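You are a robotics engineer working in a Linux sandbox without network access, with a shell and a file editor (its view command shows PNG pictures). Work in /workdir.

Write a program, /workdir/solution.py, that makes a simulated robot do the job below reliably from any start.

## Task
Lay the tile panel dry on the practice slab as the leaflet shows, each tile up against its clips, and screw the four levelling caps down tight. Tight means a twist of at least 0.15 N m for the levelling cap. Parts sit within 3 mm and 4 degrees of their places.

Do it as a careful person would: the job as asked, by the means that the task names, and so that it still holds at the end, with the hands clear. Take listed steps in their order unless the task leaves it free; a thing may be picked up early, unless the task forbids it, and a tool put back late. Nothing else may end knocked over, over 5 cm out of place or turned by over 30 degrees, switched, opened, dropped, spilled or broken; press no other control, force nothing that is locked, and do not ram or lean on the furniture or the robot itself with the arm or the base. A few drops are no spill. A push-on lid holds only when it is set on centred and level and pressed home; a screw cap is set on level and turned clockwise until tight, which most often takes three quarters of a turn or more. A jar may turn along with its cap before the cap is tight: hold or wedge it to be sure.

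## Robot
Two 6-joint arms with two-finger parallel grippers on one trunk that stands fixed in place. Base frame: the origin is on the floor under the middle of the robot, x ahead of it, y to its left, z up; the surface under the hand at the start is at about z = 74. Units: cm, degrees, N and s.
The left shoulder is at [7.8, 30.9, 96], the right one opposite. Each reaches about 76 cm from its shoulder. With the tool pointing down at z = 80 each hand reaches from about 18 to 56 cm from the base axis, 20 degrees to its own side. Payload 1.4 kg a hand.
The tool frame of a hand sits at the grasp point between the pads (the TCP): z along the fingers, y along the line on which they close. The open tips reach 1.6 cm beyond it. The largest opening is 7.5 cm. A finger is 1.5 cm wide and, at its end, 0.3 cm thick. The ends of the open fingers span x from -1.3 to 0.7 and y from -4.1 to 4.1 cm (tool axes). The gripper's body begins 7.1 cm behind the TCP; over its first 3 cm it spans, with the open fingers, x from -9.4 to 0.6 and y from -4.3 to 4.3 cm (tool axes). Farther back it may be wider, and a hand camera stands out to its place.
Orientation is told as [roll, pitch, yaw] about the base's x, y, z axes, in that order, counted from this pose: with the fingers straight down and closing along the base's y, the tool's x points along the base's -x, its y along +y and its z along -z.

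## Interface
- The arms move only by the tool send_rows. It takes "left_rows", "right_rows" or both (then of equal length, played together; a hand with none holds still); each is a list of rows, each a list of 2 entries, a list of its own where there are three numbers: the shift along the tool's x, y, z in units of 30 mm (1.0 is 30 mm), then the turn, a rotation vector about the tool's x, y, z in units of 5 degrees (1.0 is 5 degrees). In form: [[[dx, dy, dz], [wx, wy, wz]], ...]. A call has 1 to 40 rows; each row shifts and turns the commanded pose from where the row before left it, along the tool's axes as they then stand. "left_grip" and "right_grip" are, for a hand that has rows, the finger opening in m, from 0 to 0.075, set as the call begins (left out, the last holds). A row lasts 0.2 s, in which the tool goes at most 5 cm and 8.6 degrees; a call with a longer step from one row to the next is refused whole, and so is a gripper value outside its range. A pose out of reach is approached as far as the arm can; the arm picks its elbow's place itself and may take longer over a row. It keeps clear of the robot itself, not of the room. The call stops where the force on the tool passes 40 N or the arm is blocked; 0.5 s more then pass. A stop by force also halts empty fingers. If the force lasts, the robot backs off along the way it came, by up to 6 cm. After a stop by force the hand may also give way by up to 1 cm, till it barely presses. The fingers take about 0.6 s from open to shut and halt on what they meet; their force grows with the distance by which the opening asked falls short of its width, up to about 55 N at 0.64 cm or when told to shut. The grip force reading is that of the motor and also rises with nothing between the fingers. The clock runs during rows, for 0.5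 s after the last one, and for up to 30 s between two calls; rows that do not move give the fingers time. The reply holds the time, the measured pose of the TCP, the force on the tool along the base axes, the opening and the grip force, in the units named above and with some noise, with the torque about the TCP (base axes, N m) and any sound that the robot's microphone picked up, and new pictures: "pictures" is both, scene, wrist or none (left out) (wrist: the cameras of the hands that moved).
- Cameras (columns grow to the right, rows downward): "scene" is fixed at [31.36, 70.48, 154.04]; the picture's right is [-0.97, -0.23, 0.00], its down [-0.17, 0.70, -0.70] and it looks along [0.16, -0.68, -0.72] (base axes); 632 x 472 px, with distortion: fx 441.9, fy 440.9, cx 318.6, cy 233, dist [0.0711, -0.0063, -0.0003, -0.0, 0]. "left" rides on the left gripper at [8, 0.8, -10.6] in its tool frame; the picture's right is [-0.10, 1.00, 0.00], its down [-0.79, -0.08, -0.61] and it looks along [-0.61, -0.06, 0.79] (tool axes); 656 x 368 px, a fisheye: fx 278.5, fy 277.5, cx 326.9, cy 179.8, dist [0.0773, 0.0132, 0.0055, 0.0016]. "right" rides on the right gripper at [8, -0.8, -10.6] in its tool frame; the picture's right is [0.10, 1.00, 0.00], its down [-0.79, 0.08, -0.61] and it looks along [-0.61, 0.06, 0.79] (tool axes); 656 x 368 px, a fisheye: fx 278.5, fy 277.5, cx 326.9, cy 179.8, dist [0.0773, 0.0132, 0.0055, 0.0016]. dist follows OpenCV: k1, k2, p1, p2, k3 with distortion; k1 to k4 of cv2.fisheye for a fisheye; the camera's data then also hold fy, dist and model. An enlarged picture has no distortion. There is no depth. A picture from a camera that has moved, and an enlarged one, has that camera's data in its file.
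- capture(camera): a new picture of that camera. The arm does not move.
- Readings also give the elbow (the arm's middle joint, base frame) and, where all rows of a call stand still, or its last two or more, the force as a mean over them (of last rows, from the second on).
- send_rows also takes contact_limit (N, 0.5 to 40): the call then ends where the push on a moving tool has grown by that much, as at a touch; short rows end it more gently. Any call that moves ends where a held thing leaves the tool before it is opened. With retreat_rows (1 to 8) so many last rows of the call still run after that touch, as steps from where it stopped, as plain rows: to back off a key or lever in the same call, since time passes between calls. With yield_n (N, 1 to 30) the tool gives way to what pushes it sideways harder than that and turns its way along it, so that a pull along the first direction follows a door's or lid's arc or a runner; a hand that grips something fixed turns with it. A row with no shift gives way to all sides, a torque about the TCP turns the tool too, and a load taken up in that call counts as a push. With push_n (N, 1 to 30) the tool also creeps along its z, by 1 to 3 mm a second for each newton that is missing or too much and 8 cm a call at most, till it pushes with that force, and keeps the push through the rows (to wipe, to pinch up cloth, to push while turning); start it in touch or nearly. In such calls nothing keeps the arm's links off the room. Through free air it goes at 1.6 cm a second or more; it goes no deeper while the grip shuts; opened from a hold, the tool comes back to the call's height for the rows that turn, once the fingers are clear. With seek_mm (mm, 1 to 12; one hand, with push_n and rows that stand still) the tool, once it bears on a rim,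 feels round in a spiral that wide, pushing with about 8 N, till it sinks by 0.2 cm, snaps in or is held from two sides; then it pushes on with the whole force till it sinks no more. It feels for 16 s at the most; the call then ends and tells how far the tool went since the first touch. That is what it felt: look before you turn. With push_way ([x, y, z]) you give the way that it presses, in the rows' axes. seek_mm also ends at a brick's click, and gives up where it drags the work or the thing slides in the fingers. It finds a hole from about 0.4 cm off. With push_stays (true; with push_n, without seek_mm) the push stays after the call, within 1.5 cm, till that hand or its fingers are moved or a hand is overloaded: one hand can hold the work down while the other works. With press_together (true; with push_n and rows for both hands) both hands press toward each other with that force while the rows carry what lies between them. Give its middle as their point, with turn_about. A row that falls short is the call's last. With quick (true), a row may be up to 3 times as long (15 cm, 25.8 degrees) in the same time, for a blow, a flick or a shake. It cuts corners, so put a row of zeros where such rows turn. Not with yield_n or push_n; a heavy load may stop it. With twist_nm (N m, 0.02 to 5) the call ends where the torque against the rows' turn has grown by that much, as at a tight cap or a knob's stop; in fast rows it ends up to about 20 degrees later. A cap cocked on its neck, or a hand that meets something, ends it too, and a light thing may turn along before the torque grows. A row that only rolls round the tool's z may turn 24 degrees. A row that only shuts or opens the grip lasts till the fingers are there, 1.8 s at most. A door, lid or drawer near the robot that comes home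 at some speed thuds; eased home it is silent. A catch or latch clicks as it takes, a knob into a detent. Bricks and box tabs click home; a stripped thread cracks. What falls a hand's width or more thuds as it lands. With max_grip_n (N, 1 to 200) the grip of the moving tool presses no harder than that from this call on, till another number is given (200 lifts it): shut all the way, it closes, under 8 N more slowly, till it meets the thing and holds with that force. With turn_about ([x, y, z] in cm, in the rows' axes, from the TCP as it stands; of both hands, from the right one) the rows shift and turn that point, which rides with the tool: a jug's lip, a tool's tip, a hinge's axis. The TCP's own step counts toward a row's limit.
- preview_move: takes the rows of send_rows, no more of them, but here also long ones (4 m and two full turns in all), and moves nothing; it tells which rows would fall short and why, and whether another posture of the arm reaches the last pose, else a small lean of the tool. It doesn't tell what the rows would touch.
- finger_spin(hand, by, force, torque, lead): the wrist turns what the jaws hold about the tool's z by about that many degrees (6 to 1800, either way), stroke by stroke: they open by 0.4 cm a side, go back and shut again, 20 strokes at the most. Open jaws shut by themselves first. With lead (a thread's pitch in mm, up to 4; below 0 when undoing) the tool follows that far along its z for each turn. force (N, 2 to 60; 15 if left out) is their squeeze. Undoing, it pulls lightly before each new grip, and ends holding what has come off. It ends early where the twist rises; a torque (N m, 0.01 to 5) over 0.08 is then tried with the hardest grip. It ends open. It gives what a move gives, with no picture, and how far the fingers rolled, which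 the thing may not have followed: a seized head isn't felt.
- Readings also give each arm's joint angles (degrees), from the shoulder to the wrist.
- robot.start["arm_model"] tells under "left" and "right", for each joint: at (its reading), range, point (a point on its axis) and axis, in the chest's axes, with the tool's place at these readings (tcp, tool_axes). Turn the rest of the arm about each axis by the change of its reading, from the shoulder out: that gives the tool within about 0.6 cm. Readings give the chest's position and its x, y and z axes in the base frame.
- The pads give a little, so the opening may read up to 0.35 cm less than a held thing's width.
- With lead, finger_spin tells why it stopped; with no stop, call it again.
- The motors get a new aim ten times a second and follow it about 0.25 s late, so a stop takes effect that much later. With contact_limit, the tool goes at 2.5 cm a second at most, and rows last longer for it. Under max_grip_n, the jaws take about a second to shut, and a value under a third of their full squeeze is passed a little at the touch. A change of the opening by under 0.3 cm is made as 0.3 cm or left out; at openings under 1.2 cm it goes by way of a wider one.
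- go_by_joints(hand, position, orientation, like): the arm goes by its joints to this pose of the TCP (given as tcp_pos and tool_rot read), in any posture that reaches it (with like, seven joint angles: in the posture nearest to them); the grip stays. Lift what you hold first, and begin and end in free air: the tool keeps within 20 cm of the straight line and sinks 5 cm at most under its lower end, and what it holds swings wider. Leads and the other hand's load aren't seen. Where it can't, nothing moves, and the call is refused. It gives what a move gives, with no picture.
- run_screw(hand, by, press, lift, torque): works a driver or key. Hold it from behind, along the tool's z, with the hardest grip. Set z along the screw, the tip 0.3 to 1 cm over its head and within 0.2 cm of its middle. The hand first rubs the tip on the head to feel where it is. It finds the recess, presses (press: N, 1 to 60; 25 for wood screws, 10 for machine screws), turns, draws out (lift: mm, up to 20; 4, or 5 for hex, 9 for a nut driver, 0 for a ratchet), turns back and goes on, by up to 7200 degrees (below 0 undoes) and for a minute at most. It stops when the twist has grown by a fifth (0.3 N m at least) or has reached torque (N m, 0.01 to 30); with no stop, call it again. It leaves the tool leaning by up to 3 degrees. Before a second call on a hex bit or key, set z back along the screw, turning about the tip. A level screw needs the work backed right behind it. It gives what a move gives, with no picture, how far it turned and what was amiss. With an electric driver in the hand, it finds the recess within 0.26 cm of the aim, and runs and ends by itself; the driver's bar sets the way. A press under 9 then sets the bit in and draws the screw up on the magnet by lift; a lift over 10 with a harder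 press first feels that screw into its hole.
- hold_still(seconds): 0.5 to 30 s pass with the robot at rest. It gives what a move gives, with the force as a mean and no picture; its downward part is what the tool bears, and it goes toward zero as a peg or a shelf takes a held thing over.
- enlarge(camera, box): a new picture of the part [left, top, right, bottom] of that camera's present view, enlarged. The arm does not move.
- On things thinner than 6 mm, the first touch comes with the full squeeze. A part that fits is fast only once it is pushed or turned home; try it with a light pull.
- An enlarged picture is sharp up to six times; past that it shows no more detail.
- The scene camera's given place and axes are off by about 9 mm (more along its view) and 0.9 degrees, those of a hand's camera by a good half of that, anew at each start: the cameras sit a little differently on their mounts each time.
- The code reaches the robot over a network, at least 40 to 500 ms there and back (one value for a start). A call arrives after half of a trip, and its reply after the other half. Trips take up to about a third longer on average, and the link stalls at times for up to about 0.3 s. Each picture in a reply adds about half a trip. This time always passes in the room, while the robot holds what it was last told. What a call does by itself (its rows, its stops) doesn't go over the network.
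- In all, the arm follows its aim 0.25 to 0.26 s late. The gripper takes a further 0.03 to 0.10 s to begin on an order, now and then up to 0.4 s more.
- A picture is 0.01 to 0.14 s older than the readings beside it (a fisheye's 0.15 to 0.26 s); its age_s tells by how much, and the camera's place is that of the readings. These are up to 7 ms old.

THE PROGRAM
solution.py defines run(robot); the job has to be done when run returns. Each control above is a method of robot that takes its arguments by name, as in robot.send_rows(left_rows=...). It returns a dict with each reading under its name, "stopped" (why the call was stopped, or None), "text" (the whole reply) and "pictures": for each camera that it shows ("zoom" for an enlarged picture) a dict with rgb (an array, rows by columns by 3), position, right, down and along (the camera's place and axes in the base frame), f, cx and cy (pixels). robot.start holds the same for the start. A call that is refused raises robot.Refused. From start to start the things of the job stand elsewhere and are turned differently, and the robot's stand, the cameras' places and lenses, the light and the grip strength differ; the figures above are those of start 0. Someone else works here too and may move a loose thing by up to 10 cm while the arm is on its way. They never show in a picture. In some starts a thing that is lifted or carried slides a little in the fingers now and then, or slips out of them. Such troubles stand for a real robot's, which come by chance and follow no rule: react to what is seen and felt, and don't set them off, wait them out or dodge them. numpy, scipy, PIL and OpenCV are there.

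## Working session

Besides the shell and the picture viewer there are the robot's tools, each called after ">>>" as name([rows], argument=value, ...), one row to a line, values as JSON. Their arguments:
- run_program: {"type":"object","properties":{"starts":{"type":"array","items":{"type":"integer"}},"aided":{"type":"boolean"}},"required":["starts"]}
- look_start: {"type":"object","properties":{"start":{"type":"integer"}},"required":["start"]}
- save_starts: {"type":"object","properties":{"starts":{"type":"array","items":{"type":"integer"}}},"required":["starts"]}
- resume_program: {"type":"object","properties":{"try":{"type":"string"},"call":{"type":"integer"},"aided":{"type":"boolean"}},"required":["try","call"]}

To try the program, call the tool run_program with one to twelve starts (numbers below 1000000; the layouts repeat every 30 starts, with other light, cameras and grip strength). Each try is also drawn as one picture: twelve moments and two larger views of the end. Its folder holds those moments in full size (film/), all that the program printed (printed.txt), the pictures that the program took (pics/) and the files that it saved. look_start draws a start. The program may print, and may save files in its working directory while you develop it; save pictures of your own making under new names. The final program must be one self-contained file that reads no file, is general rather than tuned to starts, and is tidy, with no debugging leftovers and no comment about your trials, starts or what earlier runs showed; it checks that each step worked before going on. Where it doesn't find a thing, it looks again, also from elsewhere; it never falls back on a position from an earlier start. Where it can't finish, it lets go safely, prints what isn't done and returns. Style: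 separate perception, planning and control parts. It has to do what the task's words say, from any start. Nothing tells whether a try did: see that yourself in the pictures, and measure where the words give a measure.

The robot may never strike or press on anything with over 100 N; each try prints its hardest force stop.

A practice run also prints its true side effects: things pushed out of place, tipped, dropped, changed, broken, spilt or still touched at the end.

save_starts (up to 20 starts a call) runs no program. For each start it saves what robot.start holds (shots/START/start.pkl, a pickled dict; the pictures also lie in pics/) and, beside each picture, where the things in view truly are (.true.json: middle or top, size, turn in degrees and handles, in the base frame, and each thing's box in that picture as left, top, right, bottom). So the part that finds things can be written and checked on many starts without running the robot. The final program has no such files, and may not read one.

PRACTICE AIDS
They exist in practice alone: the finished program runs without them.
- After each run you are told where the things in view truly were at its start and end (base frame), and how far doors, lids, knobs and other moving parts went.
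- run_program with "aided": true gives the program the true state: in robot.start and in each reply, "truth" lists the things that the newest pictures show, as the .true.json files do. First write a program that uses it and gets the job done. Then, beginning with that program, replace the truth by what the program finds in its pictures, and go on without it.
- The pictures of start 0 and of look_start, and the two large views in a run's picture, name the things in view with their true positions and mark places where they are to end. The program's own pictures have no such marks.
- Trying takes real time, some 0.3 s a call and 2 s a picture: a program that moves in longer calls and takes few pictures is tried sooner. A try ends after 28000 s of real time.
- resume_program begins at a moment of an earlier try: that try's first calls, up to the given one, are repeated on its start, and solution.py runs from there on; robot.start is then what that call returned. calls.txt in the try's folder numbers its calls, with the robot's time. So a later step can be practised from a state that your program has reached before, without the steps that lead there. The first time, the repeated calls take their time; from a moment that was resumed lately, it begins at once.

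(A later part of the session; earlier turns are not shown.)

>>> run_program(starts=[151,154,155,157,163,167,168,169,170,172,175,178])

```text
start 151: the program ran to its end; ended at 1985 s after 916 calls; force stops 0; side effects: none; picture: runs/021_start151/film.png
truly, at the start (base frame, cm): black brick tile middle [38.8, -28.6, 75.7], turned -4.0 degrees; white brick tile middle [39.6, 35.2, 75.7], turned -1.0 degrees; white brick tile middle [52.5, 42.9, 75.7], turned 1.0 degrees; white brick tile middle [38.5, -36.6, 75.7], turned -4.0 degrees; green brick tile middle [39.8, 43.2, 75.7], turned -1.0 degrees; green brick tile middle [39.4, 27.2, 75.7], turned 1.0 degrees; white brick tile middle [52.1, 26.9, 75.7], turned -3.0 degrees; green brick tile middle [52.3, 34.9, 75.7], turned -1.0 degrees; green brick tile middle [39.1, -20.6, 75.7], turned 0.0 degrees; levelling clip middle [51.0, -18.9, 76.8], turned -3.0 degrees; levelling clip middle [49.1, -26.1, 76.8], turned -2.0 degrees; levelling clip middle [49.9, -32.0, 76.8], turned 113.0 degrees; levelling clip middle [48.9, -39.4, 76.8], turned -126.0 degrees; edge trim middle [56.0, -29.2, 75.9], turned -2.0 degrees; edge trim middle [59.5, -29.2, 75.9], turned -177.0 degrees; levelling cap middle [62.5, 43.7, 76.9], turned -91.0 degrees
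truly, at the end (base frame, cm): black brick tile middle [50.0, 4.0, 76.7], turned 90.0 degrees; white brick tile middle [55.4, 4.0, 76.7], turned -90.0 degrees; white brick tile middle [44.6, 4.0, 76.7], turned -89.0 degrees; white brick tile middle [50.1, -6.4, 76.7], turned 91.0 degrees; green brick tile middle [44.7, 14.4, 76.7], turned -91.0 degrees; green brick tile middle [44.6, -6.4, 76.7], turned -90.0 degrees; white brick tile middle [50.0, 14.4, 76.7], turned -90.0 degrees; green brick tile middle [55.3, 14.4, 76.7], turned -89.0 degrees; green brick tile middle [55.4, -6.4, 76.7], turned 89.0 degrees; levelling clip middle [47.3, -1.2, 77.5], turned 88.0 degrees; levelling clip middle [52.7, 9.2, 77.5], turned -92.0 degrees; levelling clip middle [47.3, 9.2, 77.5], turned -92.0 degrees; edge trim middle [50.1, -12.0, 76.5], turned -90.0 degrees; edge trim middle [50.1, 20.0, 76.5], turned -90.0 degrees; levelling cap middle [47.3, 9.2, 78.9], turned -103.0 degrees; levelling cap middle [47.3, -1.2, 78.9], turned -157.0 degrees
The panel is laid and its caps are tight.
END #916 t 1984 real 2709 cpu 115

start 154: the program ran to its end; ended at 2042 s after 1022 calls; force stops 0; side effects: none; picture: runs/021_start154/film.png
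truly, at the start (base frame, cm): black brick tile middle [37.7, -34.1, 75.7], turned -3.0 degrees; white brick tile middle [39.3, 31.0, 75.7], turned 0.0 degrees; white brick tile middle [52.0, 39.0, 75.7], turned 2.0 degrees; white brick tile middle [33.4, -43.7, 75.7], turned -16.0 degrees; green brick tile middle [39.3, 39.0, 75.7], turned 0.0 degrees; green brick tile middle [39.3, 23.0, 75.7], turned 2.0 degrees; white brick tile middle [52.0, 23.0, 75.7], turned -2.0 degrees; green brick tile middle [52.0, 31.0, 75.7], turned 0.0 degrees; green brick tile middle [31.6, -25.9, 75.7], turned -2.0 degrees; levelling clip middle [50.4, -23.3, 76.8], turned 61.0 degrees; levelling clip middle [47.9, -31.3, 76.8], turned -1.0 degrees; levelling clip middle [42.7, -41.1, 76.8], turned -9.0 degrees; levelling clip middle [47.8, -42.9, 76.8], turned -1.0 degrees; edge trim middle [54.9, -34.3, 75.9], turned -1.0 degrees; edge trim middle [60.2, -40.0, 75.9], turned -170.0 degrees; levelling cap middle [62.0, 40.0, 76.9], turned -90.0 degrees
truly, at the end (base frame, cm): black brick tile middle [50.0, -1.0, 76.7], turned 90.0 degrees; white brick tile middle [49.9, 9.4, 76.7], turned -89.0 degrees; white brick tile middle [55.3, -1.0, 76.7], turned -90.0 degrees; white brick tile middle [50.0, -11.4, 76.7], turned 90.0 degrees; green brick tile middle [44.7, 9.4, 76.7], turned -90.0 degrees; green brick tile middle [44.7, -11.4, 76.7], turned -89.0 degrees; white brick tile middle [44.6, -0.9, 76.7], turned -90.0 degrees; green brick tile middle [55.3, 9.4, 76.7], turned -89.0 degrees; green brick tile middle [55.3, -11.4, 76.7], turned -90.0 degrees; edge trim middle [50.1, 15.0, 76.5], turned 90.0 degrees; edge trim middle [50.1, -17.0, 76.5], turned -90.0 degrees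; levelling cap middle [52.7, 4.2, 78.9], turned -101.0 degrees; levelling cap middle [52.7, -6.2, 78.9], turned -74.0 degrees; levelling cap middle [47.3, 4.2, 78.9], turned -120.0 degrees; levelling cap middle [47.3, -6.2, 78.9], turned 82.0 degrees; clip board middle [47.4, -34.2, 74.6], turned -91.0 degrees
The panel is laid and its caps are tight.
END #1022 t 2042 real 2860 cpu 107

start 155: the program ran to its end; ended at 2105 s after 991 calls; force stops 0; side effects: none; picture: runs/021_start155/film.png
truly, at the start (base frame, cm): black brick tile middle [38.2, -34.5, 75.7], turned 3.0 degrees; white brick tile middle [40.8, 30.7, 75.7], turned 0.0 degrees; white brick tile middle [53.6, 38.6, 75.7], turned 2.0 degrees; white brick tile middle [38.9, -42.4, 75.7], turned 3.0 degrees; green brick tile middle [40.9, 38.7, 75.7], turned 0.0 degrees; green brick tile middle [40.7, 22.7, 75.7], turned 2.0 degrees; white brick tile middle [52.2, 20.8, 75.7], turned 177.0 degrees; green brick tile middle [53.5, 30.6, 75.7], turned 0.0 degrees; green brick tile middle [37.5, -26.5, 75.7], turned 7.0 degrees; levelling clip middle [47.9, -23.6, 76.8], turned -36.0 degrees; levelling clip middle [48.1, -30.6, 76.8], turned 5.0 degrees; levelling clip middle [50.2, -35.6, 76.8], turned 58.0 degrees; levelling clip middle [52.2, -44.4, 76.8], turned -165.0 degrees; edge trim middle [55.3, -32.9, 75.9], turned 5.0 degrees; edge trim middle [60.8, -32.4, 75.9], turned 5.0 degrees; levelling cap middle [63.6, 39.5, 76.9], turned -90.0 degrees
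truly, at the end (base frame, cm): black brick tile middle [50.0, -1.0, 76.7], turned 90.0 degrees; white brick tile middle [55.4, -1.1, 76.7], turned -90.0 degrees; white brick tile middle [50.0, 9.4, 76.7], turned -90.0 degrees; white brick tile middle [50.0, -11.4, 76.7], turned 90.0 degrees; green brick tile middle [44.7, -11.4, 76.7], turned -89.0 degrees; green brick tile middle [44.7, 9.5, 76.7], turned -91.0 degrees; white brick tile middle [44.6, -1.0, 76.7], turned 90.0 degrees; green brick tile middle [55.4, 9.3, 76.7], turned -91.0 degrees; green brick tile middle [55.3, -11.4, 76.7], turned 90.0 degrees; edge trim middle [50.1, 15.0, 76.5], turned 90.0 degrees; edge trim middle [50.1, -17.0, 76.5], turned -90.0 degrees; levelling cap middle [47.3, -6.2, 78.9], turned -102.0 degrees; levelling cap middle [47.3, 4.2, 78.9], turned -104.0 degrees; levelling cap middle [52.7, -6.2, 78.9], turned -104.0 degrees; levelling cap middle [52.7, 4.2, 78.9], turned -109.0 degrees; clip board middle [47.9, -33.6, 74.6], turned -85.0 degrees
The panel is laid and its caps are tight.
END #991 t 2105 real 2804 cpu 108

start 157: the program ran to its end; ended at 2256 s after 948 calls; force stops 0; side effects: none; picture: runs/021_start157/film.png
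truly, at the start (base frame, cm): black brick tile middle [42.6, -32.6, 75.7], turned -3.0 degrees; white brick tile middle [44.3, 31.0, 75.7], turned 0.0 degrees; white brick tile middle [57.0, 39.0, 75.7], turned 2.0 degrees; white brick tile middle [36.6, -43.4, 75.7], turned 127.0 degrees; green brick tile middle [44.3, 39.0, 75.7], turned 0.0 degrees; green brick tile middle [42.3, 24.0, 75.7], turned -4.0 degrees; white brick tile middle [57.0, 23.0, 75.7], turned -2.0 degrees; green brick tile middle [57.0, 31.0, 75.7], turned 0.0 degrees; green brick tile middle [42.6, -24.6, 75.7], turned 1.0 degrees; levelling clip middle [52.8, -24.0, 76.8], turned -1.0 degrees; levelling clip middle [54.1, -29.5, 76.8], turned 87.0 degrees; levelling clip middle [52.7, -35.6, 76.8], turned -1.0 degrees; levelling clip middle [46.6, -43.2, 76.8], turned 10.0 degrees; edge trim middle [62.1, -35.1, 75.9], turned 4.0 degrees; edge trim middle [65.3, -32.8, 75.9], turned -1.0 degrees; levelling cap middle [67.0, 40.0, 76.9], turned -90.0 degrees
truly, at the end (base frame, cm): black brick tile middle [55.0, -1.0, 76.7], turned 90.0 degrees; white brick tile middle [54.9, 9.4, 76.7], turned -89.0 degrees; white brick tile middle [60.4, -1.1, 76.7], turned -90.0 degrees; white brick tile middle [55.1, -11.4, 76.7], turned -89.0 degrees; green brick tile middle [49.7, 9.4, 76.7], turned -91.0 degrees; green brick tile middle [49.7, -11.4, 76.7], turned -88.0 degrees; white brick tile middle [49.6, -1.0, 76.7], turned -90.0 degrees; green brick tile middle [60.5, 9.3, 76.7], turned -92.0 degrees; green brick tile middle [60.3, -11.5, 76.7], turned 89.0 degrees; edge trim middle [55.1, 15.0, 76.5], turned 90.0 degrees; edge trim middle [55.1, -17.0, 76.5], turned -90.0 degrees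; levelling cap middle [52.3, 4.2, 78.9], turned -113.0 degrees; levelling cap middle [52.3, -6.2, 78.9], turned 76.0 degrees; levelling cap middle [57.7, -6.2, 78.9], turned -88.0 degrees; levelling cap middle [57.7, 4.1, 78.9], turned -101.0 degrees; clip board middle [52.3, -32.7, 74.6], turned -91.0 degrees
The panel is laid and its caps are tight.
END #948 t 2256 real 3061 cpu 124

start 163: the program ran to its end; ended at 2095 s after 902 calls; force stops 0; side effects: none; picture: runs/021_start163/film.png
truly, at the start (base frame, cm): black brick tile middle [37.5, -28.8, 75.7], turned -4.0 degrees; white brick tile middle [39.3, 36.0, 75.7], turned 0.0 degrees; white brick tile middle [52.0, 44.0, 75.7], turned 2.0 degrees; white brick tile middle [33.4, -39.5, 75.7], turned 19.0 degrees; green brick tile middle [39.3, 44.0, 75.7], turned 0.0 degrees; green brick tile middle [39.3, 28.0, 75.7], turned 2.0 degrees; white brick tile middle [52.0, 28.0, 75.7], turned -2.0 degrees; green brick tile middle [52.0, 36.0, 75.7], turned 0.0 degrees; green brick tile middle [37.7, -20.8, 75.7], turned 0.0 degrees; levelling clip middle [51.8, -19.6, 76.8], turned -148.0 degrees; levelling clip middle [47.8, -26.2, 76.8], turned -2.0 degrees; levelling clip middle [47.6, -32.0, 76.8], turned -2.0 degrees; levelling clip middle [43.7, -39.4, 76.8], turned 179.0 degrees; edge trim middle [53.4, -35.4, 75.9], turned -4.0 degrees; edge trim middle [61.0, -36.5, 75.9], turned -4.0 degrees; levelling cap middle [62.0, 45.0, 76.9], turned -90.0 degrees
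truly, at the end (base frame, cm): black brick tile middle [50.0, 4.0, 76.7], turned 90.0 degrees; white brick tile middle [49.9, 14.4, 76.7], turned -90.0 degrees; white brick tile middle [55.4, 4.0, 76.7], turned -90.0 degrees; white brick tile middle [50.1, -6.4, 76.7], turned 91.0 degrees; green brick tile middle [44.6, 14.4, 76.7], turned -90.0 degrees; green brick tile middle [44.7, -6.4, 76.7], turned -89.0 degrees; white brick tile middle [44.6, 4.0, 76.7], turned -90.0 degrees; green brick tile middle [55.4, 14.4, 76.7], turned -89.0 degrees; green brick tile middle [55.4, -6.4, 76.7], turned 89.0 degrees; levelling clip middle [47.3, 9.2, 77.5], turned -91.0 degrees; levelling clip middle [47.3, -1.2, 77.5], turned 89.0 degrees; edge trim middle [50.1, 20.0, 76.5], turned -90.0 degrees; edge trim middle [50.1, -12.0, 76.5], turned 90.0 degrees; levelling cap middle [52.7, -1.2, 78.9], turned -112.0 degrees; levelling cap middle [47.3, 9.2, 78.9], turned -95.0 degrees; levelling cap middle [47.3, -1.2, 78.9], turned -116.0 degrees
The panel is laid and its caps are tight.
END #902 t 2095 real 2834 cpu 135

start 167: the program ran to its end; ended at 2420 s after 1132 calls; force stops 0; side effects: none; picture: runs/021_start167/film.png
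truly, at the start (base frame, cm): black brick tile middle [37.1, -43.5, 75.7], turned -178.0 degrees; white brick tile middle [38.8, 20.2, 75.7], turned 0.0 degrees; white brick tile middle [51.4, 28.3, 75.7], turned 2.0 degrees; white brick tile middle [39.0, -52.3, 75.7], turned 0.0 degrees; green brick tile middle [38.7, 28.2, 75.7], turned 0.0 degrees; green brick tile middle [38.8, 12.2, 75.7], turned 2.0 degrees; white brick tile middle [51.5, 12.3, 75.7], turned -2.0 degrees; green brick tile middle [51.5, 20.3, 75.7], turned 0.0 degrees; green brick tile middle [38.6, -36.3, 75.7], turned 4.0 degrees; levelling clip middle [50.9, -34.2, 76.8], turned 116.0 degrees; levelling clip middle [48.9, -41.1, 76.8], turned 2.0 degrees; levelling clip middle [50.8, -47.6, 76.8], turned -47.0 degrees; levelling clip middle [49.2, -52.7, 76.8], turned 2.0 degrees; edge trim middle [56.0, -43.8, 75.9], turned 2.0 degrees; edge trim middle [61.5, -43.7, 75.9], turned 2.0 degrees; levelling cap middle [61.4, 29.3, 76.9], turned -90.0 degrees
truly, at the end (base frame, cm): black brick tile middle [50.0, -11.0, 76.7], turned -90.0 degrees; white brick tile middle [55.4, -11.0, 76.7], turned 90.0 degrees; white brick tile middle [44.6, -11.0, 76.7], turned -89.0 degrees; white brick tile middle [49.9, -0.6, 76.7], turned 91.0 degrees; green brick tile middle [44.7, -0.5, 76.7], turned -90.0 degrees; green brick tile middle [55.3, -21.5, 76.7], turned 89.0 degrees; white brick tile middle [50.1, -21.4, 76.7], turned 91.0 degrees; green brick tile middle [44.7, -21.4, 76.7], turned -89.0 degrees; green brick tile middle [55.5, -0.6, 76.7], turned 90.0 degrees; levelling clip middle [47.3, -5.8, 77.5], turned 89.0 degrees; levelling clip middle [47.3, -16.2, 77.5], turned 88.0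 degrees; edge trim middle [50.1, 5.0, 76.5], turned 90.0 degrees; edge trim middle [50.1, -27.0, 76.5], turned 90.0 degrees; levelling cap middle [47.3, -5.8, 78.9], turned -117.0 degrees; levelling cap middle [52.7, -16.2, 78.9], turned 166.0 degrees; levelling cap middle [52.7, -5.8, 78.9], turned -122.0 degrees
The panel is laid and its caps are tight.
END #1132 t 2420 real 3152 cpu 153

start 168: the program ran to its end; ended at 2089 s after 1052 calls; force stops 0; side effects: none; picture: runs/021_start168/film.png
truly, at the start (base frame, cm): black brick tile middle [39.3, -28.0, 75.7], turned -2.0 degrees; white brick tile middle [40.9, 35.9, 75.7], turned -1.0 degrees; white brick tile middle [53.7, 43.7, 75.7], turned 1.0 degrees; white brick tile middle [39.3, -36.0, 75.7], turned -2.0 degrees; green brick tile middle [41.0, 43.9, 75.7], turned -1.0 degrees; green brick tile middle [40.8, 27.9, 75.7], turned 1.0 degrees; white brick tile middle [53.5, 27.8, 75.7], turned -3.0 degrees; green brick tile middle [53.6, 35.7, 75.7], turned -1.0 degrees; green brick tile middle [36.7, -20.1, 75.7], turned -1.0 degrees; levelling clip middle [49.5, -19.3, 76.8], turned 0.0 degrees; levelling clip middle [49.5, -25.1, 76.8], turned 0.0 degrees; levelling clip middle [49.5, -30.9, 76.8], turned 0.0 degrees; levelling clip middle [50.5, -40.8, 76.3], turned 28.0 degrees; edge trim middle [56.5, -28.0, 75.9], turned 0.0 degrees; edge trim middle [62.0, -28.0, 75.9], turned 0.0 degrees; levelling cap middle [63.8, 44.6, 76.9], turned -91.0 degrees
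truly, at the end (base frame, cm): black brick tile middle [50.0, 4.0, 76.7], turned 90.0 degrees; white brick tile middle [55.3, 4.0, 76.7], turned -90.0 degrees; white brick tile middle [50.0, 14.4, 76.7], turned -90.0 degrees; white brick tile middle [50.0, -6.4, 76.7], turned 90.0 degrees; green brick tile middle [44.6, 14.4, 76.7], turned -91.0 degrees; green brick tile middle [44.7, -6.4, 76.7], turned -90.0 degrees; white brick tile middle [44.7, 4.0, 76.7], turned -90.0 degrees; green brick tile middle [55.3, 14.4, 76.7], turned -89.0 degrees; green brick tile middle [55.3, -6.4, 76.7], turned 89.0 degrees; levelling clip middle [52.7, 9.2, 77.5], turned 88.0 degrees; edge trim middle [50.1, 20.0, 76.5], turned -90.0 degrees; edge trim middle [50.0, -12.0, 76.5], turned -90.0 degrees; levelling cap middle [52.7, -1.2, 78.9], turned -120.0 degrees; levelling cap middle [52.7, 9.2, 78.9], turned -102.0 degrees; levelling cap middle [47.3, 9.2, 78.9], turned -107.0 degrees; levelling cap middle [47.3, -1.2, 78.9], turned 23.0 degrees
The panel is laid and its caps are tight.
END #1052 t 2089 real 2844 cpu 122

start 169: the program ran to its end; ended at 2204 s after 1019 calls; force stops 0; side effects: none; picture: runs/021_start169/film.png
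truly, at the start (base frame, cm): black brick tile middle [32.9, -38.2, 75.7], turned 174.0 degrees; white brick tile middle [39.3, 26.0, 75.7], turned 0.0 degrees; white brick tile middle [52.0, 34.0, 75.7], turned 2.0 degrees; white brick tile middle [31.8, -46.2, 75.7], turned 178.0 degrees; green brick tile middle [39.3, 34.0, 75.7], turned 0.0 degrees; green brick tile middle [39.3, 18.0, 75.7], turned 2.0 degrees; white brick tile middle [52.0, 18.0, 75.7], turned -2.0 degrees; green brick tile middle [52.0, 26.0, 75.7], turned 0.0 degrees; green brick tile middle [37.7, -29.2, 75.7], turned 2.0 degrees; levelling clip middle [47.9, -28.6, 76.8], turned 0.0 degrees; levelling clip middle [41.6, -34.8, 76.8], turned 6.0 degrees; levelling clip middle [50.3, -36.5, 76.8], turned -75.0 degrees; levelling clip middle [44.6, -49.7, 76.5], turned 25.0 degrees; edge trim middle [54.9, -37.3, 75.9], turned 0.0 degrees; edge trim middle [60.4, -37.3, 75.9], turned 0.0 degrees; levelling cap middle [62.0, 35.0, 76.9], turned -90.0 degrees
truly, at the end (base frame, cm): black brick tile middle [50.0, -6.0, 76.7], turned -90.0 degrees; white brick tile middle [49.9, 4.4, 76.7], turned -90.0 degrees; white brick tile middle [55.4, -6.0, 76.7], turned -90.0 degrees; white brick tile middle [50.0, -16.4, 76.7], turned -90.0 degrees; green brick tile middle [44.7, 4.4, 76.7], turned -90.0 degrees; green brick tile middle [44.7, -16.4, 76.7], turned -89.0 degrees; white brick tile middle [44.6, -6.0, 76.7], turned -89.0 degrees; green brick tile middle [55.4, 4.4, 76.7], turned -90.0 degrees; green brick tile middle [55.3, -16.4, 76.7], turned 90.0 degrees; levelling clip middle [52.7, -11.2, 77.5], turned 88.0 degrees; edge trim middle [50.0, 10.0, 76.5], turned 90.0 degrees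; edge trim middle [49.9, -22.0, 76.5], turned -90.0 degrees; levelling cap middle [52.7, -0.8, 78.9], turned -107.0 degrees; levelling cap middle [52.7, -11.2, 78.9], turned -126.0 degrees; levelling cap middle [47.3, -11.2, 78.9], turned -138.0 degrees; levelling cap middle [47.3, -0.8, 78.9], turned -124.0 degrees
The panel is laid and its caps are tight.
END #1019 t 2204 real 2933 cpu 117

start 170: the program ran to its end; ended at 2304 s after 968 calls; force stops 0; side effects: none; picture: runs/021_start170/film.png
truly, at the start (base frame, cm): black brick tile middle [38.5, -38.8, 75.7], turned 0.0 degrees; white brick tile middle [36.7, 25.3, 75.7], turned 0.0 degrees; white brick tile middle [49.4, 33.3, 75.7], turned 2.0 degrees; white brick tile middle [38.9, -46.8, 75.7], turned 0.0 degrees; green brick tile middle [36.7, 33.3, 75.7], turned 0.0 degrees; green brick tile middle [36.7, 17.3, 75.7], turned 2.0 degrees; white brick tile middle [49.4, 17.3, 75.7], turned -2.0 degrees; green brick tile middle [49.4, 25.3, 75.7], turned 0.0 degrees; green brick tile middle [38.2, -30.8, 75.7], turned 4.0 degrees; levelling clip middle [48.4, -29.7, 76.8], turned 2.0 degrees; levelling clip middle [48.6, -35.5, 76.8], turned 2.0 degrees; levelling clip middle [49.5, -44.4, 76.8], turned -171.0 degrees; levelling clip middle [51.0, -50.9, 76.4], turned -153.0 degrees; edge trim middle [56.9, -45.1, 75.9], turned 171.0 degrees; edge trim middle [62.4, -35.0, 75.9], turned 175.0 degrees; levelling cap middle [59.4, 34.3, 76.9], turned -90.0 degrees
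truly, at the end (base frame, cm): black brick tile middle [50.0, -6.0, 76.7], turned 90.0 degrees; white brick tile middle [44.6, -5.9, 76.7], turned -90.0 degrees; white brick tile middle [50.0, 4.4, 76.7], turned -90.0 degrees; white brick tile middle [50.0, -16.4, 76.7], turned 91.0 degrees; green brick tile middle [44.7, 4.4, 76.7], turned -90.0 degrees; green brick tile middle [44.7, -16.4, 76.7], turned 91.0 degrees; white brick tile middle [55.4, -6.0, 76.7], turned -90.0 degrees; green brick tile middle [55.3, 4.4, 76.7], turned -89.0 degrees; green brick tile middle [55.3, -16.4, 76.7], turned -90.0 degrees; edge trim middle [50.0, 10.0, 76.5], turned -90.0 degrees; edge trim middle [50.1, -22.0, 76.5], turned -90.0 degrees; levelling cap middle [52.7, -11.2, 78.9], turned -92.0 degrees; levelling cap middle [52.7, -0.8, 78.9], turned -12.0 degrees; levelling cap middle [47.3, -0.8, 78.9], turned 91.0 degrees; levelling cap middle [47.3, -11.2, 78.9], turned -168.0 degrees; clip board middle [48.2, -38.4, 74.6], turned -88.0 degrees
The panel is laid and its caps are tight.
END #968 t 2304 real 2983 cpu 114

start 172: the program ran to its end; ended at 1819 s after 866 calls; force stops 0; side effects: none; picture: runs/021_start172/film.png
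truly, at the start (base frame, cm): black brick tile middle [38.2, -38.6, 75.7], turned -3.0 degrees; white brick tile middle [40.4, 25.5, 75.7], turned -1.0 degrees; white brick tile middle [53.2, 33.4, 75.7], turned 1.0 degrees; white brick tile middle [33.4, -48.2, 75.7], turned -25.0 degrees; green brick tile middle [40.5, 33.5, 75.7], turned -1.0 degrees; green brick tile middle [40.3, 17.5, 75.7], turned 1.0 degrees; white brick tile middle [53.0, 17.4, 75.7], turned -3.0 degrees; green brick tile middle [53.1, 25.4, 75.7], turned -1.0 degrees; green brick tile middle [38.4, -30.6, 75.7], turned 1.0 degrees; levelling clip middle [47.1, -28.8, 76.8], turned 117.0 degrees; levelling clip middle [48.4, -35.9, 76.8], turned -1.0 degrees; levelling clip middle [48.3, -41.7, 76.8], turned -1.0 degrees; levelling clip middle [49.9, -49.0, 76.8], turned -150.0 degrees; edge trim middle [55.4, -39.0, 75.9], turned -1.0 degrees; edge trim middle [57.8, -37.0, 75.9], turned -1.0 degrees; levelling cap middle [63.2, 34.3, 76.9], turned -91.0 degrees
truly, at the end (base frame, cm): black brick tile middle [50.0, -6.0, 76.7], turned 90.0 degrees; white brick tile middle [50.0, 4.4, 76.7], turned -90.0 degrees; white brick tile middle [55.4, -6.0, 76.7], turned -90.0 degrees; white brick tile middle [50.0, -16.4, 76.7], turned 91.0 degrees; green brick tile middle [55.4, 4.4, 76.7], turned -90.0 degrees; green brick tile middle [44.6, 4.5, 76.7], turned -90.0 degrees; white brick tile middle [44.5, -6.0, 76.7], turned -89.0 degrees; green brick tile middle [44.6, -16.4, 76.7], turned -88.0 degrees; green brick tile middle [55.3, -16.5, 76.7], turned 89.0 degrees; edge trim middle [50.1, 10.0, 76.5], turned 90.0 degrees; edge trim middle [50.1, -22.0, 76.5], turned -90.0 degrees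; levelling cap middle [47.3, -11.2, 78.9], turned -137.0 degrees; levelling cap middle [52.7, -0.8, 78.9], turned -99.0 degrees; levelling cap middle [52.7, -11.2, 78.9], turned -125.0 degrees; levelling cap middle [47.3, -0.8, 78.9], turned -81.0 degrees; clip board middle [47.9, -38.8, 74.6], turned -91.0 degrees
The panel is laid and its caps are tight.
END #866 t 1819 real 2545 cpu 100

start 175: the program ran to its end; ended at 1866 s after 861 calls; force stops 0; side effects: none; picture: runs/021_start175/film.png
truly, at the start (base frame, cm): black brick tile middle [39.3, -33.0, 75.7], turned -2.0 degrees; white brick tile middle [33.3, 31.0, 75.7], turned 1.0 degrees; white brick tile middle [51.1, 38.2, 75.7], turned 3.0 degrees; white brick tile middle [36.2, -44.6, 75.7], turned 75.0 degrees; green brick tile middle [38.4, 38.0, 75.7], turned 1.0 degrees; green brick tile middle [38.6, 22.0, 75.7], turned 3.0 degrees; white brick tile middle [51.3, 22.2, 75.7], turned -1.0 degrees; green brick tile middle [51.2, 30.2, 75.7], turned 1.0 degrees; green brick tile middle [39.3, -25.0, 75.7], turned 2.0 degrees; levelling clip middle [49.5, -24.3, 76.8], turned 0.0 degrees; levelling clip middle [49.5, -30.1, 76.8], turned 0.0 degrees; levelling clip middle [49.5, -35.9, 76.8], turned 0.0 degrees; levelling clip middle [44.0, -43.9, 76.8], turned 95.0 degrees; edge trim middle [56.5, -33.0, 75.9], turned 0.0 degrees; edge trim middle [62.8, -31.3, 75.9], turned 178.0 degrees; levelling cap middle [61.1, 39.3, 76.9], turned -89.0 degrees
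truly, at the end (base frame, cm): black brick tile middle [50.0, -1.0, 76.7], turned 90.0 degrees; white brick tile middle [49.9, 9.4, 76.7], turned -90.0 degrees; white brick tile middle [55.4, -1.0, 76.7], turned -90.0 degrees; white brick tile middle [50.0, -11.3, 76.7], turned -89.0 degrees; green brick tile middle [44.6, -11.4, 76.7], turned -89.0 degrees; green brick tile middle [44.7, 9.4, 76.7], turned -91.0 degrees; white brick tile middle [44.6, -1.0, 76.7], turned -90.0 degrees; green brick tile middle [55.3, 9.4, 76.7], turned -89.0 degrees; green brick tile middle [55.3, -11.4, 76.7], turned -90.0 degrees; edge trim middle [50.1, 15.0, 76.5], turned 90.0 degrees; edge trim middle [50.1, -17.0, 76.5], turned -90.0 degrees; levelling cap middle [47.3, 4.2, 78.9], turned -108.0 degrees; levelling cap middle [52.7, -6.2, 78.9], turned -140.0 degrees; levelling cap middle [47.3, -6.2, 78.9], turned -104.0 degrees; levelling cap middle [52.7, 4.2, 78.9], turned -124.0 degrees; clip board middle [49.0, -33.0, 74.6], turned -90.0 degrees
The panel is laid and its caps are tight.
END #861 t 1866 real 2565 cpu 101

start 178: the program ran to its end; ended at 2162 s after 847 calls; force stops 0; side effects: none; picture: runs/021_start178/film.png
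truly, at the start (base frame, cm): black brick tile middle [37.7, -27.7, 75.7], turned 1.0 degrees; white brick tile middle [39.3, 36.0, 75.7], turned 0.0 degrees; white brick tile middle [52.0, 44.0, 75.7], turned 2.0 degrees; white brick tile middle [35.5, -37.9, 75.7], turned -114.0 degrees; green brick tile middle [39.3, 44.0, 75.7], turned 0.0 degrees; green brick tile middle [39.3, 28.0, 75.7], turned 2.0 degrees; white brick tile middle [52.0, 28.0, 75.7], turned -2.0 degrees; green brick tile middle [52.0, 36.0, 75.7], turned 0.0 degrees; green brick tile middle [37.5, -21.1, 75.7], turned -179.0 degrees; levelling clip middle [47.5, -18.5, 76.8], turned 3.0 degrees; levelling clip middle [47.8, -24.3, 76.8], turned 3.0 degrees; levelling clip middle [48.0, -30.1, 76.8], turned 3.0 degrees; levelling clip middle [49.1, -39.7, 76.5], turned -146.0 degrees; edge trim middle [54.9, -26.9, 75.9], turned 3.0 degrees; edge trim middle [61.9, -34.7, 75.9], turned 2.0 degrees; levelling cap middle [62.0, 45.0, 76.9], turned -90.0 degrees
truly, at the end (base frame, cm): black brick tile middle [50.0, 4.0, 76.7], turned 90.0 degrees; white brick tile middle [50.0, 14.4, 76.7], turned -89.0 degrees; white brick tile middle [55.4, 3.9, 76.7], turned -90.0 degrees; white brick tile middle [50.0, -6.4, 76.7], turned 90.0 degrees; green brick tile middle [44.7, 14.4, 76.7], turned -90.0 degrees; green brick tile middle [44.6, -6.3, 76.7], turned -90.0 degrees; white brick tile middle [44.6, 4.0, 76.7], turned -90.0 degrees; green brick tile middle [55.4, 14.3, 76.7], turned -90.0 degrees; green brick tile middle [55.4, -6.4, 76.7], turned -90.0 degrees; edge trim middle [50.1, 20.0, 76.5], turned -90.0 degrees; edge trim middle [49.9, -11.9, 76.5], turned -90.0 degrees;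 levelling cap middle [47.3, -1.2, 78.9], turned -116.0 degrees; levelling cap middle [47.3, 9.2, 78.9], turned -105.0 degrees; levelling cap middle [52.7, 9.2, 78.9], turned -117.0 degrees; levelling cap middle [52.7, -1.2, 78.9], turned -125.0 degrees; tile board middle [49.0, 36.0, 74.6], turned -90.0 degrees
The panel is laid and its caps are tight.
END #847 t 2162 real 2694 cpu 99
```

```bash
cd /workdir/dev; ls; cat mk.sh; grep -c "" src/*; cd /workdir; grep "STOPPED\|NOT SEATED\|no pick\|looking for" runs/021_*/log.txt | cut -c1-200 | head -50
```

```text
an1.py
an2.py
an3.py
an4.py
an5.py
an6.py
an7.py
ba.py
base0.py
cal.pkl
cal2.pkl
cal3.pkl
ds.py
ds2.py
dump.py
e_a.py
ed.py
eng0.py
exp
fing.pkl
kin0.py
lib.py
lib2.py
lin.pkl
mk.sh
mkcal.py
mock.py
montage.py
p1.py
p2.py
p3.py
p4.py
rec.py
src
src_017
src_018
src_019
src_020
src_021
src_bak_1227a
src_bak_1227b
t1.py
t10.py
t11.py
t12.py
t13.py
t14.py
t15.py
t16.py
t17.py
t18.py
t19.py
t2.py
t20.py
t21.py
t22.py
t23.py
t3.py
t30.py
t31.py
t32.py
t33.py
t34.py
t35.py
t4.py
t40.py
t41.py
t42.py
t43.py
t44.py
t45.py
t46.py
t47.py
t48.py
t49.py
t5.py
t50.py
t51.py
t52.py
t53.py
t54.py
t55.py
t56.py
t57.py
t58.py
t59.py
t6.py
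t60.py
t61.py
t62.py
t63.py
t64.py
t65.py
t66.py
t67.py
t68.py
t69.py
t7.py
t70.py
t71.py
t72.py
t73.py
t74.py
t8.py
t9.py
t_cal.py
t_cal2.py
t_kin.py
t_slab.py
tp.py
tr.py
tri.py
truth.py
tx.py
view
vw.py
#!/bin/bash
# mk.sh [experiment.py] : builds solution.py with recorder; "final" builds the clean one
cd /workdir/dev
if [ "$1" = final ]; then cat src/*.py | grep -v '# DEV$' > ../solution.py
else cat src/*.py $1 rec.py > ../solution.py; fi
python3 -m py_compile ../solution.py && wc -l ../solution.py
src/00_head.py:13
src/10_geometry.py:204
src/20_things.py:149
src/30_vision.py:280
src/40_arm_model.py:145
src/50_search.py:145
src/55_scene.py:311
src/60_room.py:125
src/62_grips.py:221
src/64_routes.py:207
src/66_pushes.py:92
src/70_arm.py:275
src/80_skills.py:134
src/82_hands.py:290
src/90_job.py:245
runs/021_start151/log.txt:#520 the white tile in the near row at y = 0: no pick after the approach False
runs/021_start151/log.txt:#520 looking for white tile [ 2.54 38.95 -0.44]
runs/021_start151/log.txt:#742 STOPPED in screw: out of reach
runs/021_start154/log.txt:#424 STOPPED in serve: out of reach
runs/021_start157/log.txt:#118 the edge trim at y = -16: no pick after the approach False
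runs/021_start157/log.txt:#118 looking for edge trim [ 10.28 -31.83  -0.36]
runs/021_start157/log.txt:#132 the edge trim at y = -16: no pick after the approach True
runs/021_start163/log.txt:#230 the black tile in the middle row at y = 0: no pick after the approach False
runs/021_start163/log.txt:#230 looking for black tile [-12.49 -32.77  -0.51]
runs/021_start167/log.txt:#147 looking for white tile [  8.   -12.4    0.58]
runs/021_start167/log.txt:#338 STOPPED in serve: stopped in row 6 (left hand): the held thing left the tool; the commanded pose is now the measured one
runs/021_start167/log.txt:#341 looking for white tile [-10.42  30.88   2.52]
runs/021_start167/log.txt:#594 NOT SEATED the white tile in the near row at y = 0 False
runs/021_start167/log.txt:#607 the white tile in the near row at y = 0: no pick after the approach True
runs/021_start167/log.txt:#610 no pick for the white tile in the near row at y = 0 [-5.63  0.05  0.55] 0.37395399151340153
runs/021_start168/log.txt:#127 NOT SEATED the edge trim at y = -16 False
runs/021_start168/log.txt:#569 the cap at x = 3, y = -5: no pick after the approach False
runs/021_start168/log.txt:#569 looking for levelling cap [13.53 28.63  0.69]
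runs/021_start169/log.txt:#89 NOT SEATED the edge trim at y = 16 False
runs/021_start170/log.txt:#127 looking for levelling clip [ -1.73 -23.63   0.69]
runs/021_start170/log.txt:#214 the black tile in the middle row at y = 0: no pick after the approach False
runs/021_start170/log.txt:#214 looking for black tile [-13.26 -33.91  -1.69]
runs/021_start172/log.txt:#475 the green tile in the near row at y = 10: no pick after the approach False
runs/021_start172/log.txt:#475 looking for green tile [-8.02 21.03 -1.37]
```

```bash
cd /workdir; for d in runs/021_*; do echo $d; cat $d/printed.txt | cut -c1-200 | tail -5; done
```

```text
runs/021_start151
The panel is laid and its caps are tight.
END #916 t 1984 real 2709 cpu 115

runs/021_start154
The panel is laid and its caps are tight.
END #1022 t 2042 real 2860 cpu 107

runs/021_start155
The panel is laid and its caps are tight.
END #991 t 2105 real 2804 cpu 108

runs/021_start157
The panel is laid and its caps are tight.
END #948 t 2256 real 3061 cpu 124

runs/021_start163
The panel is laid and its caps are tight.
END #902 t 2095 real 2834 cpu 135

runs/021_start167
The panel is laid and its caps are tight.
END #1132 t 2420 real 3152 cpu 153

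runs/021_start168
The panel is laid and its caps are tight.
END #1052 t 2089 real 2844 cpu 122

runs/021_start169
The panel is laid and its caps are tight.
END #1019 t 2204 real 2933 cpu 117

runs/021_start170
The panel is laid and its caps are tight.
END #968 t 2304 real 2983 cpu 114

runs/021_start172
The panel is laid and its caps are tight.
END #866 t 1819 real 2545 cpu 100

runs/021_start175
The panel is laid and its caps are tight.
END #861 t 1866 real 2565 cpu 101

runs/021_start178
The panel is laid and its caps are tight.
END #847 t 2162 real 2694 cpu 99
```

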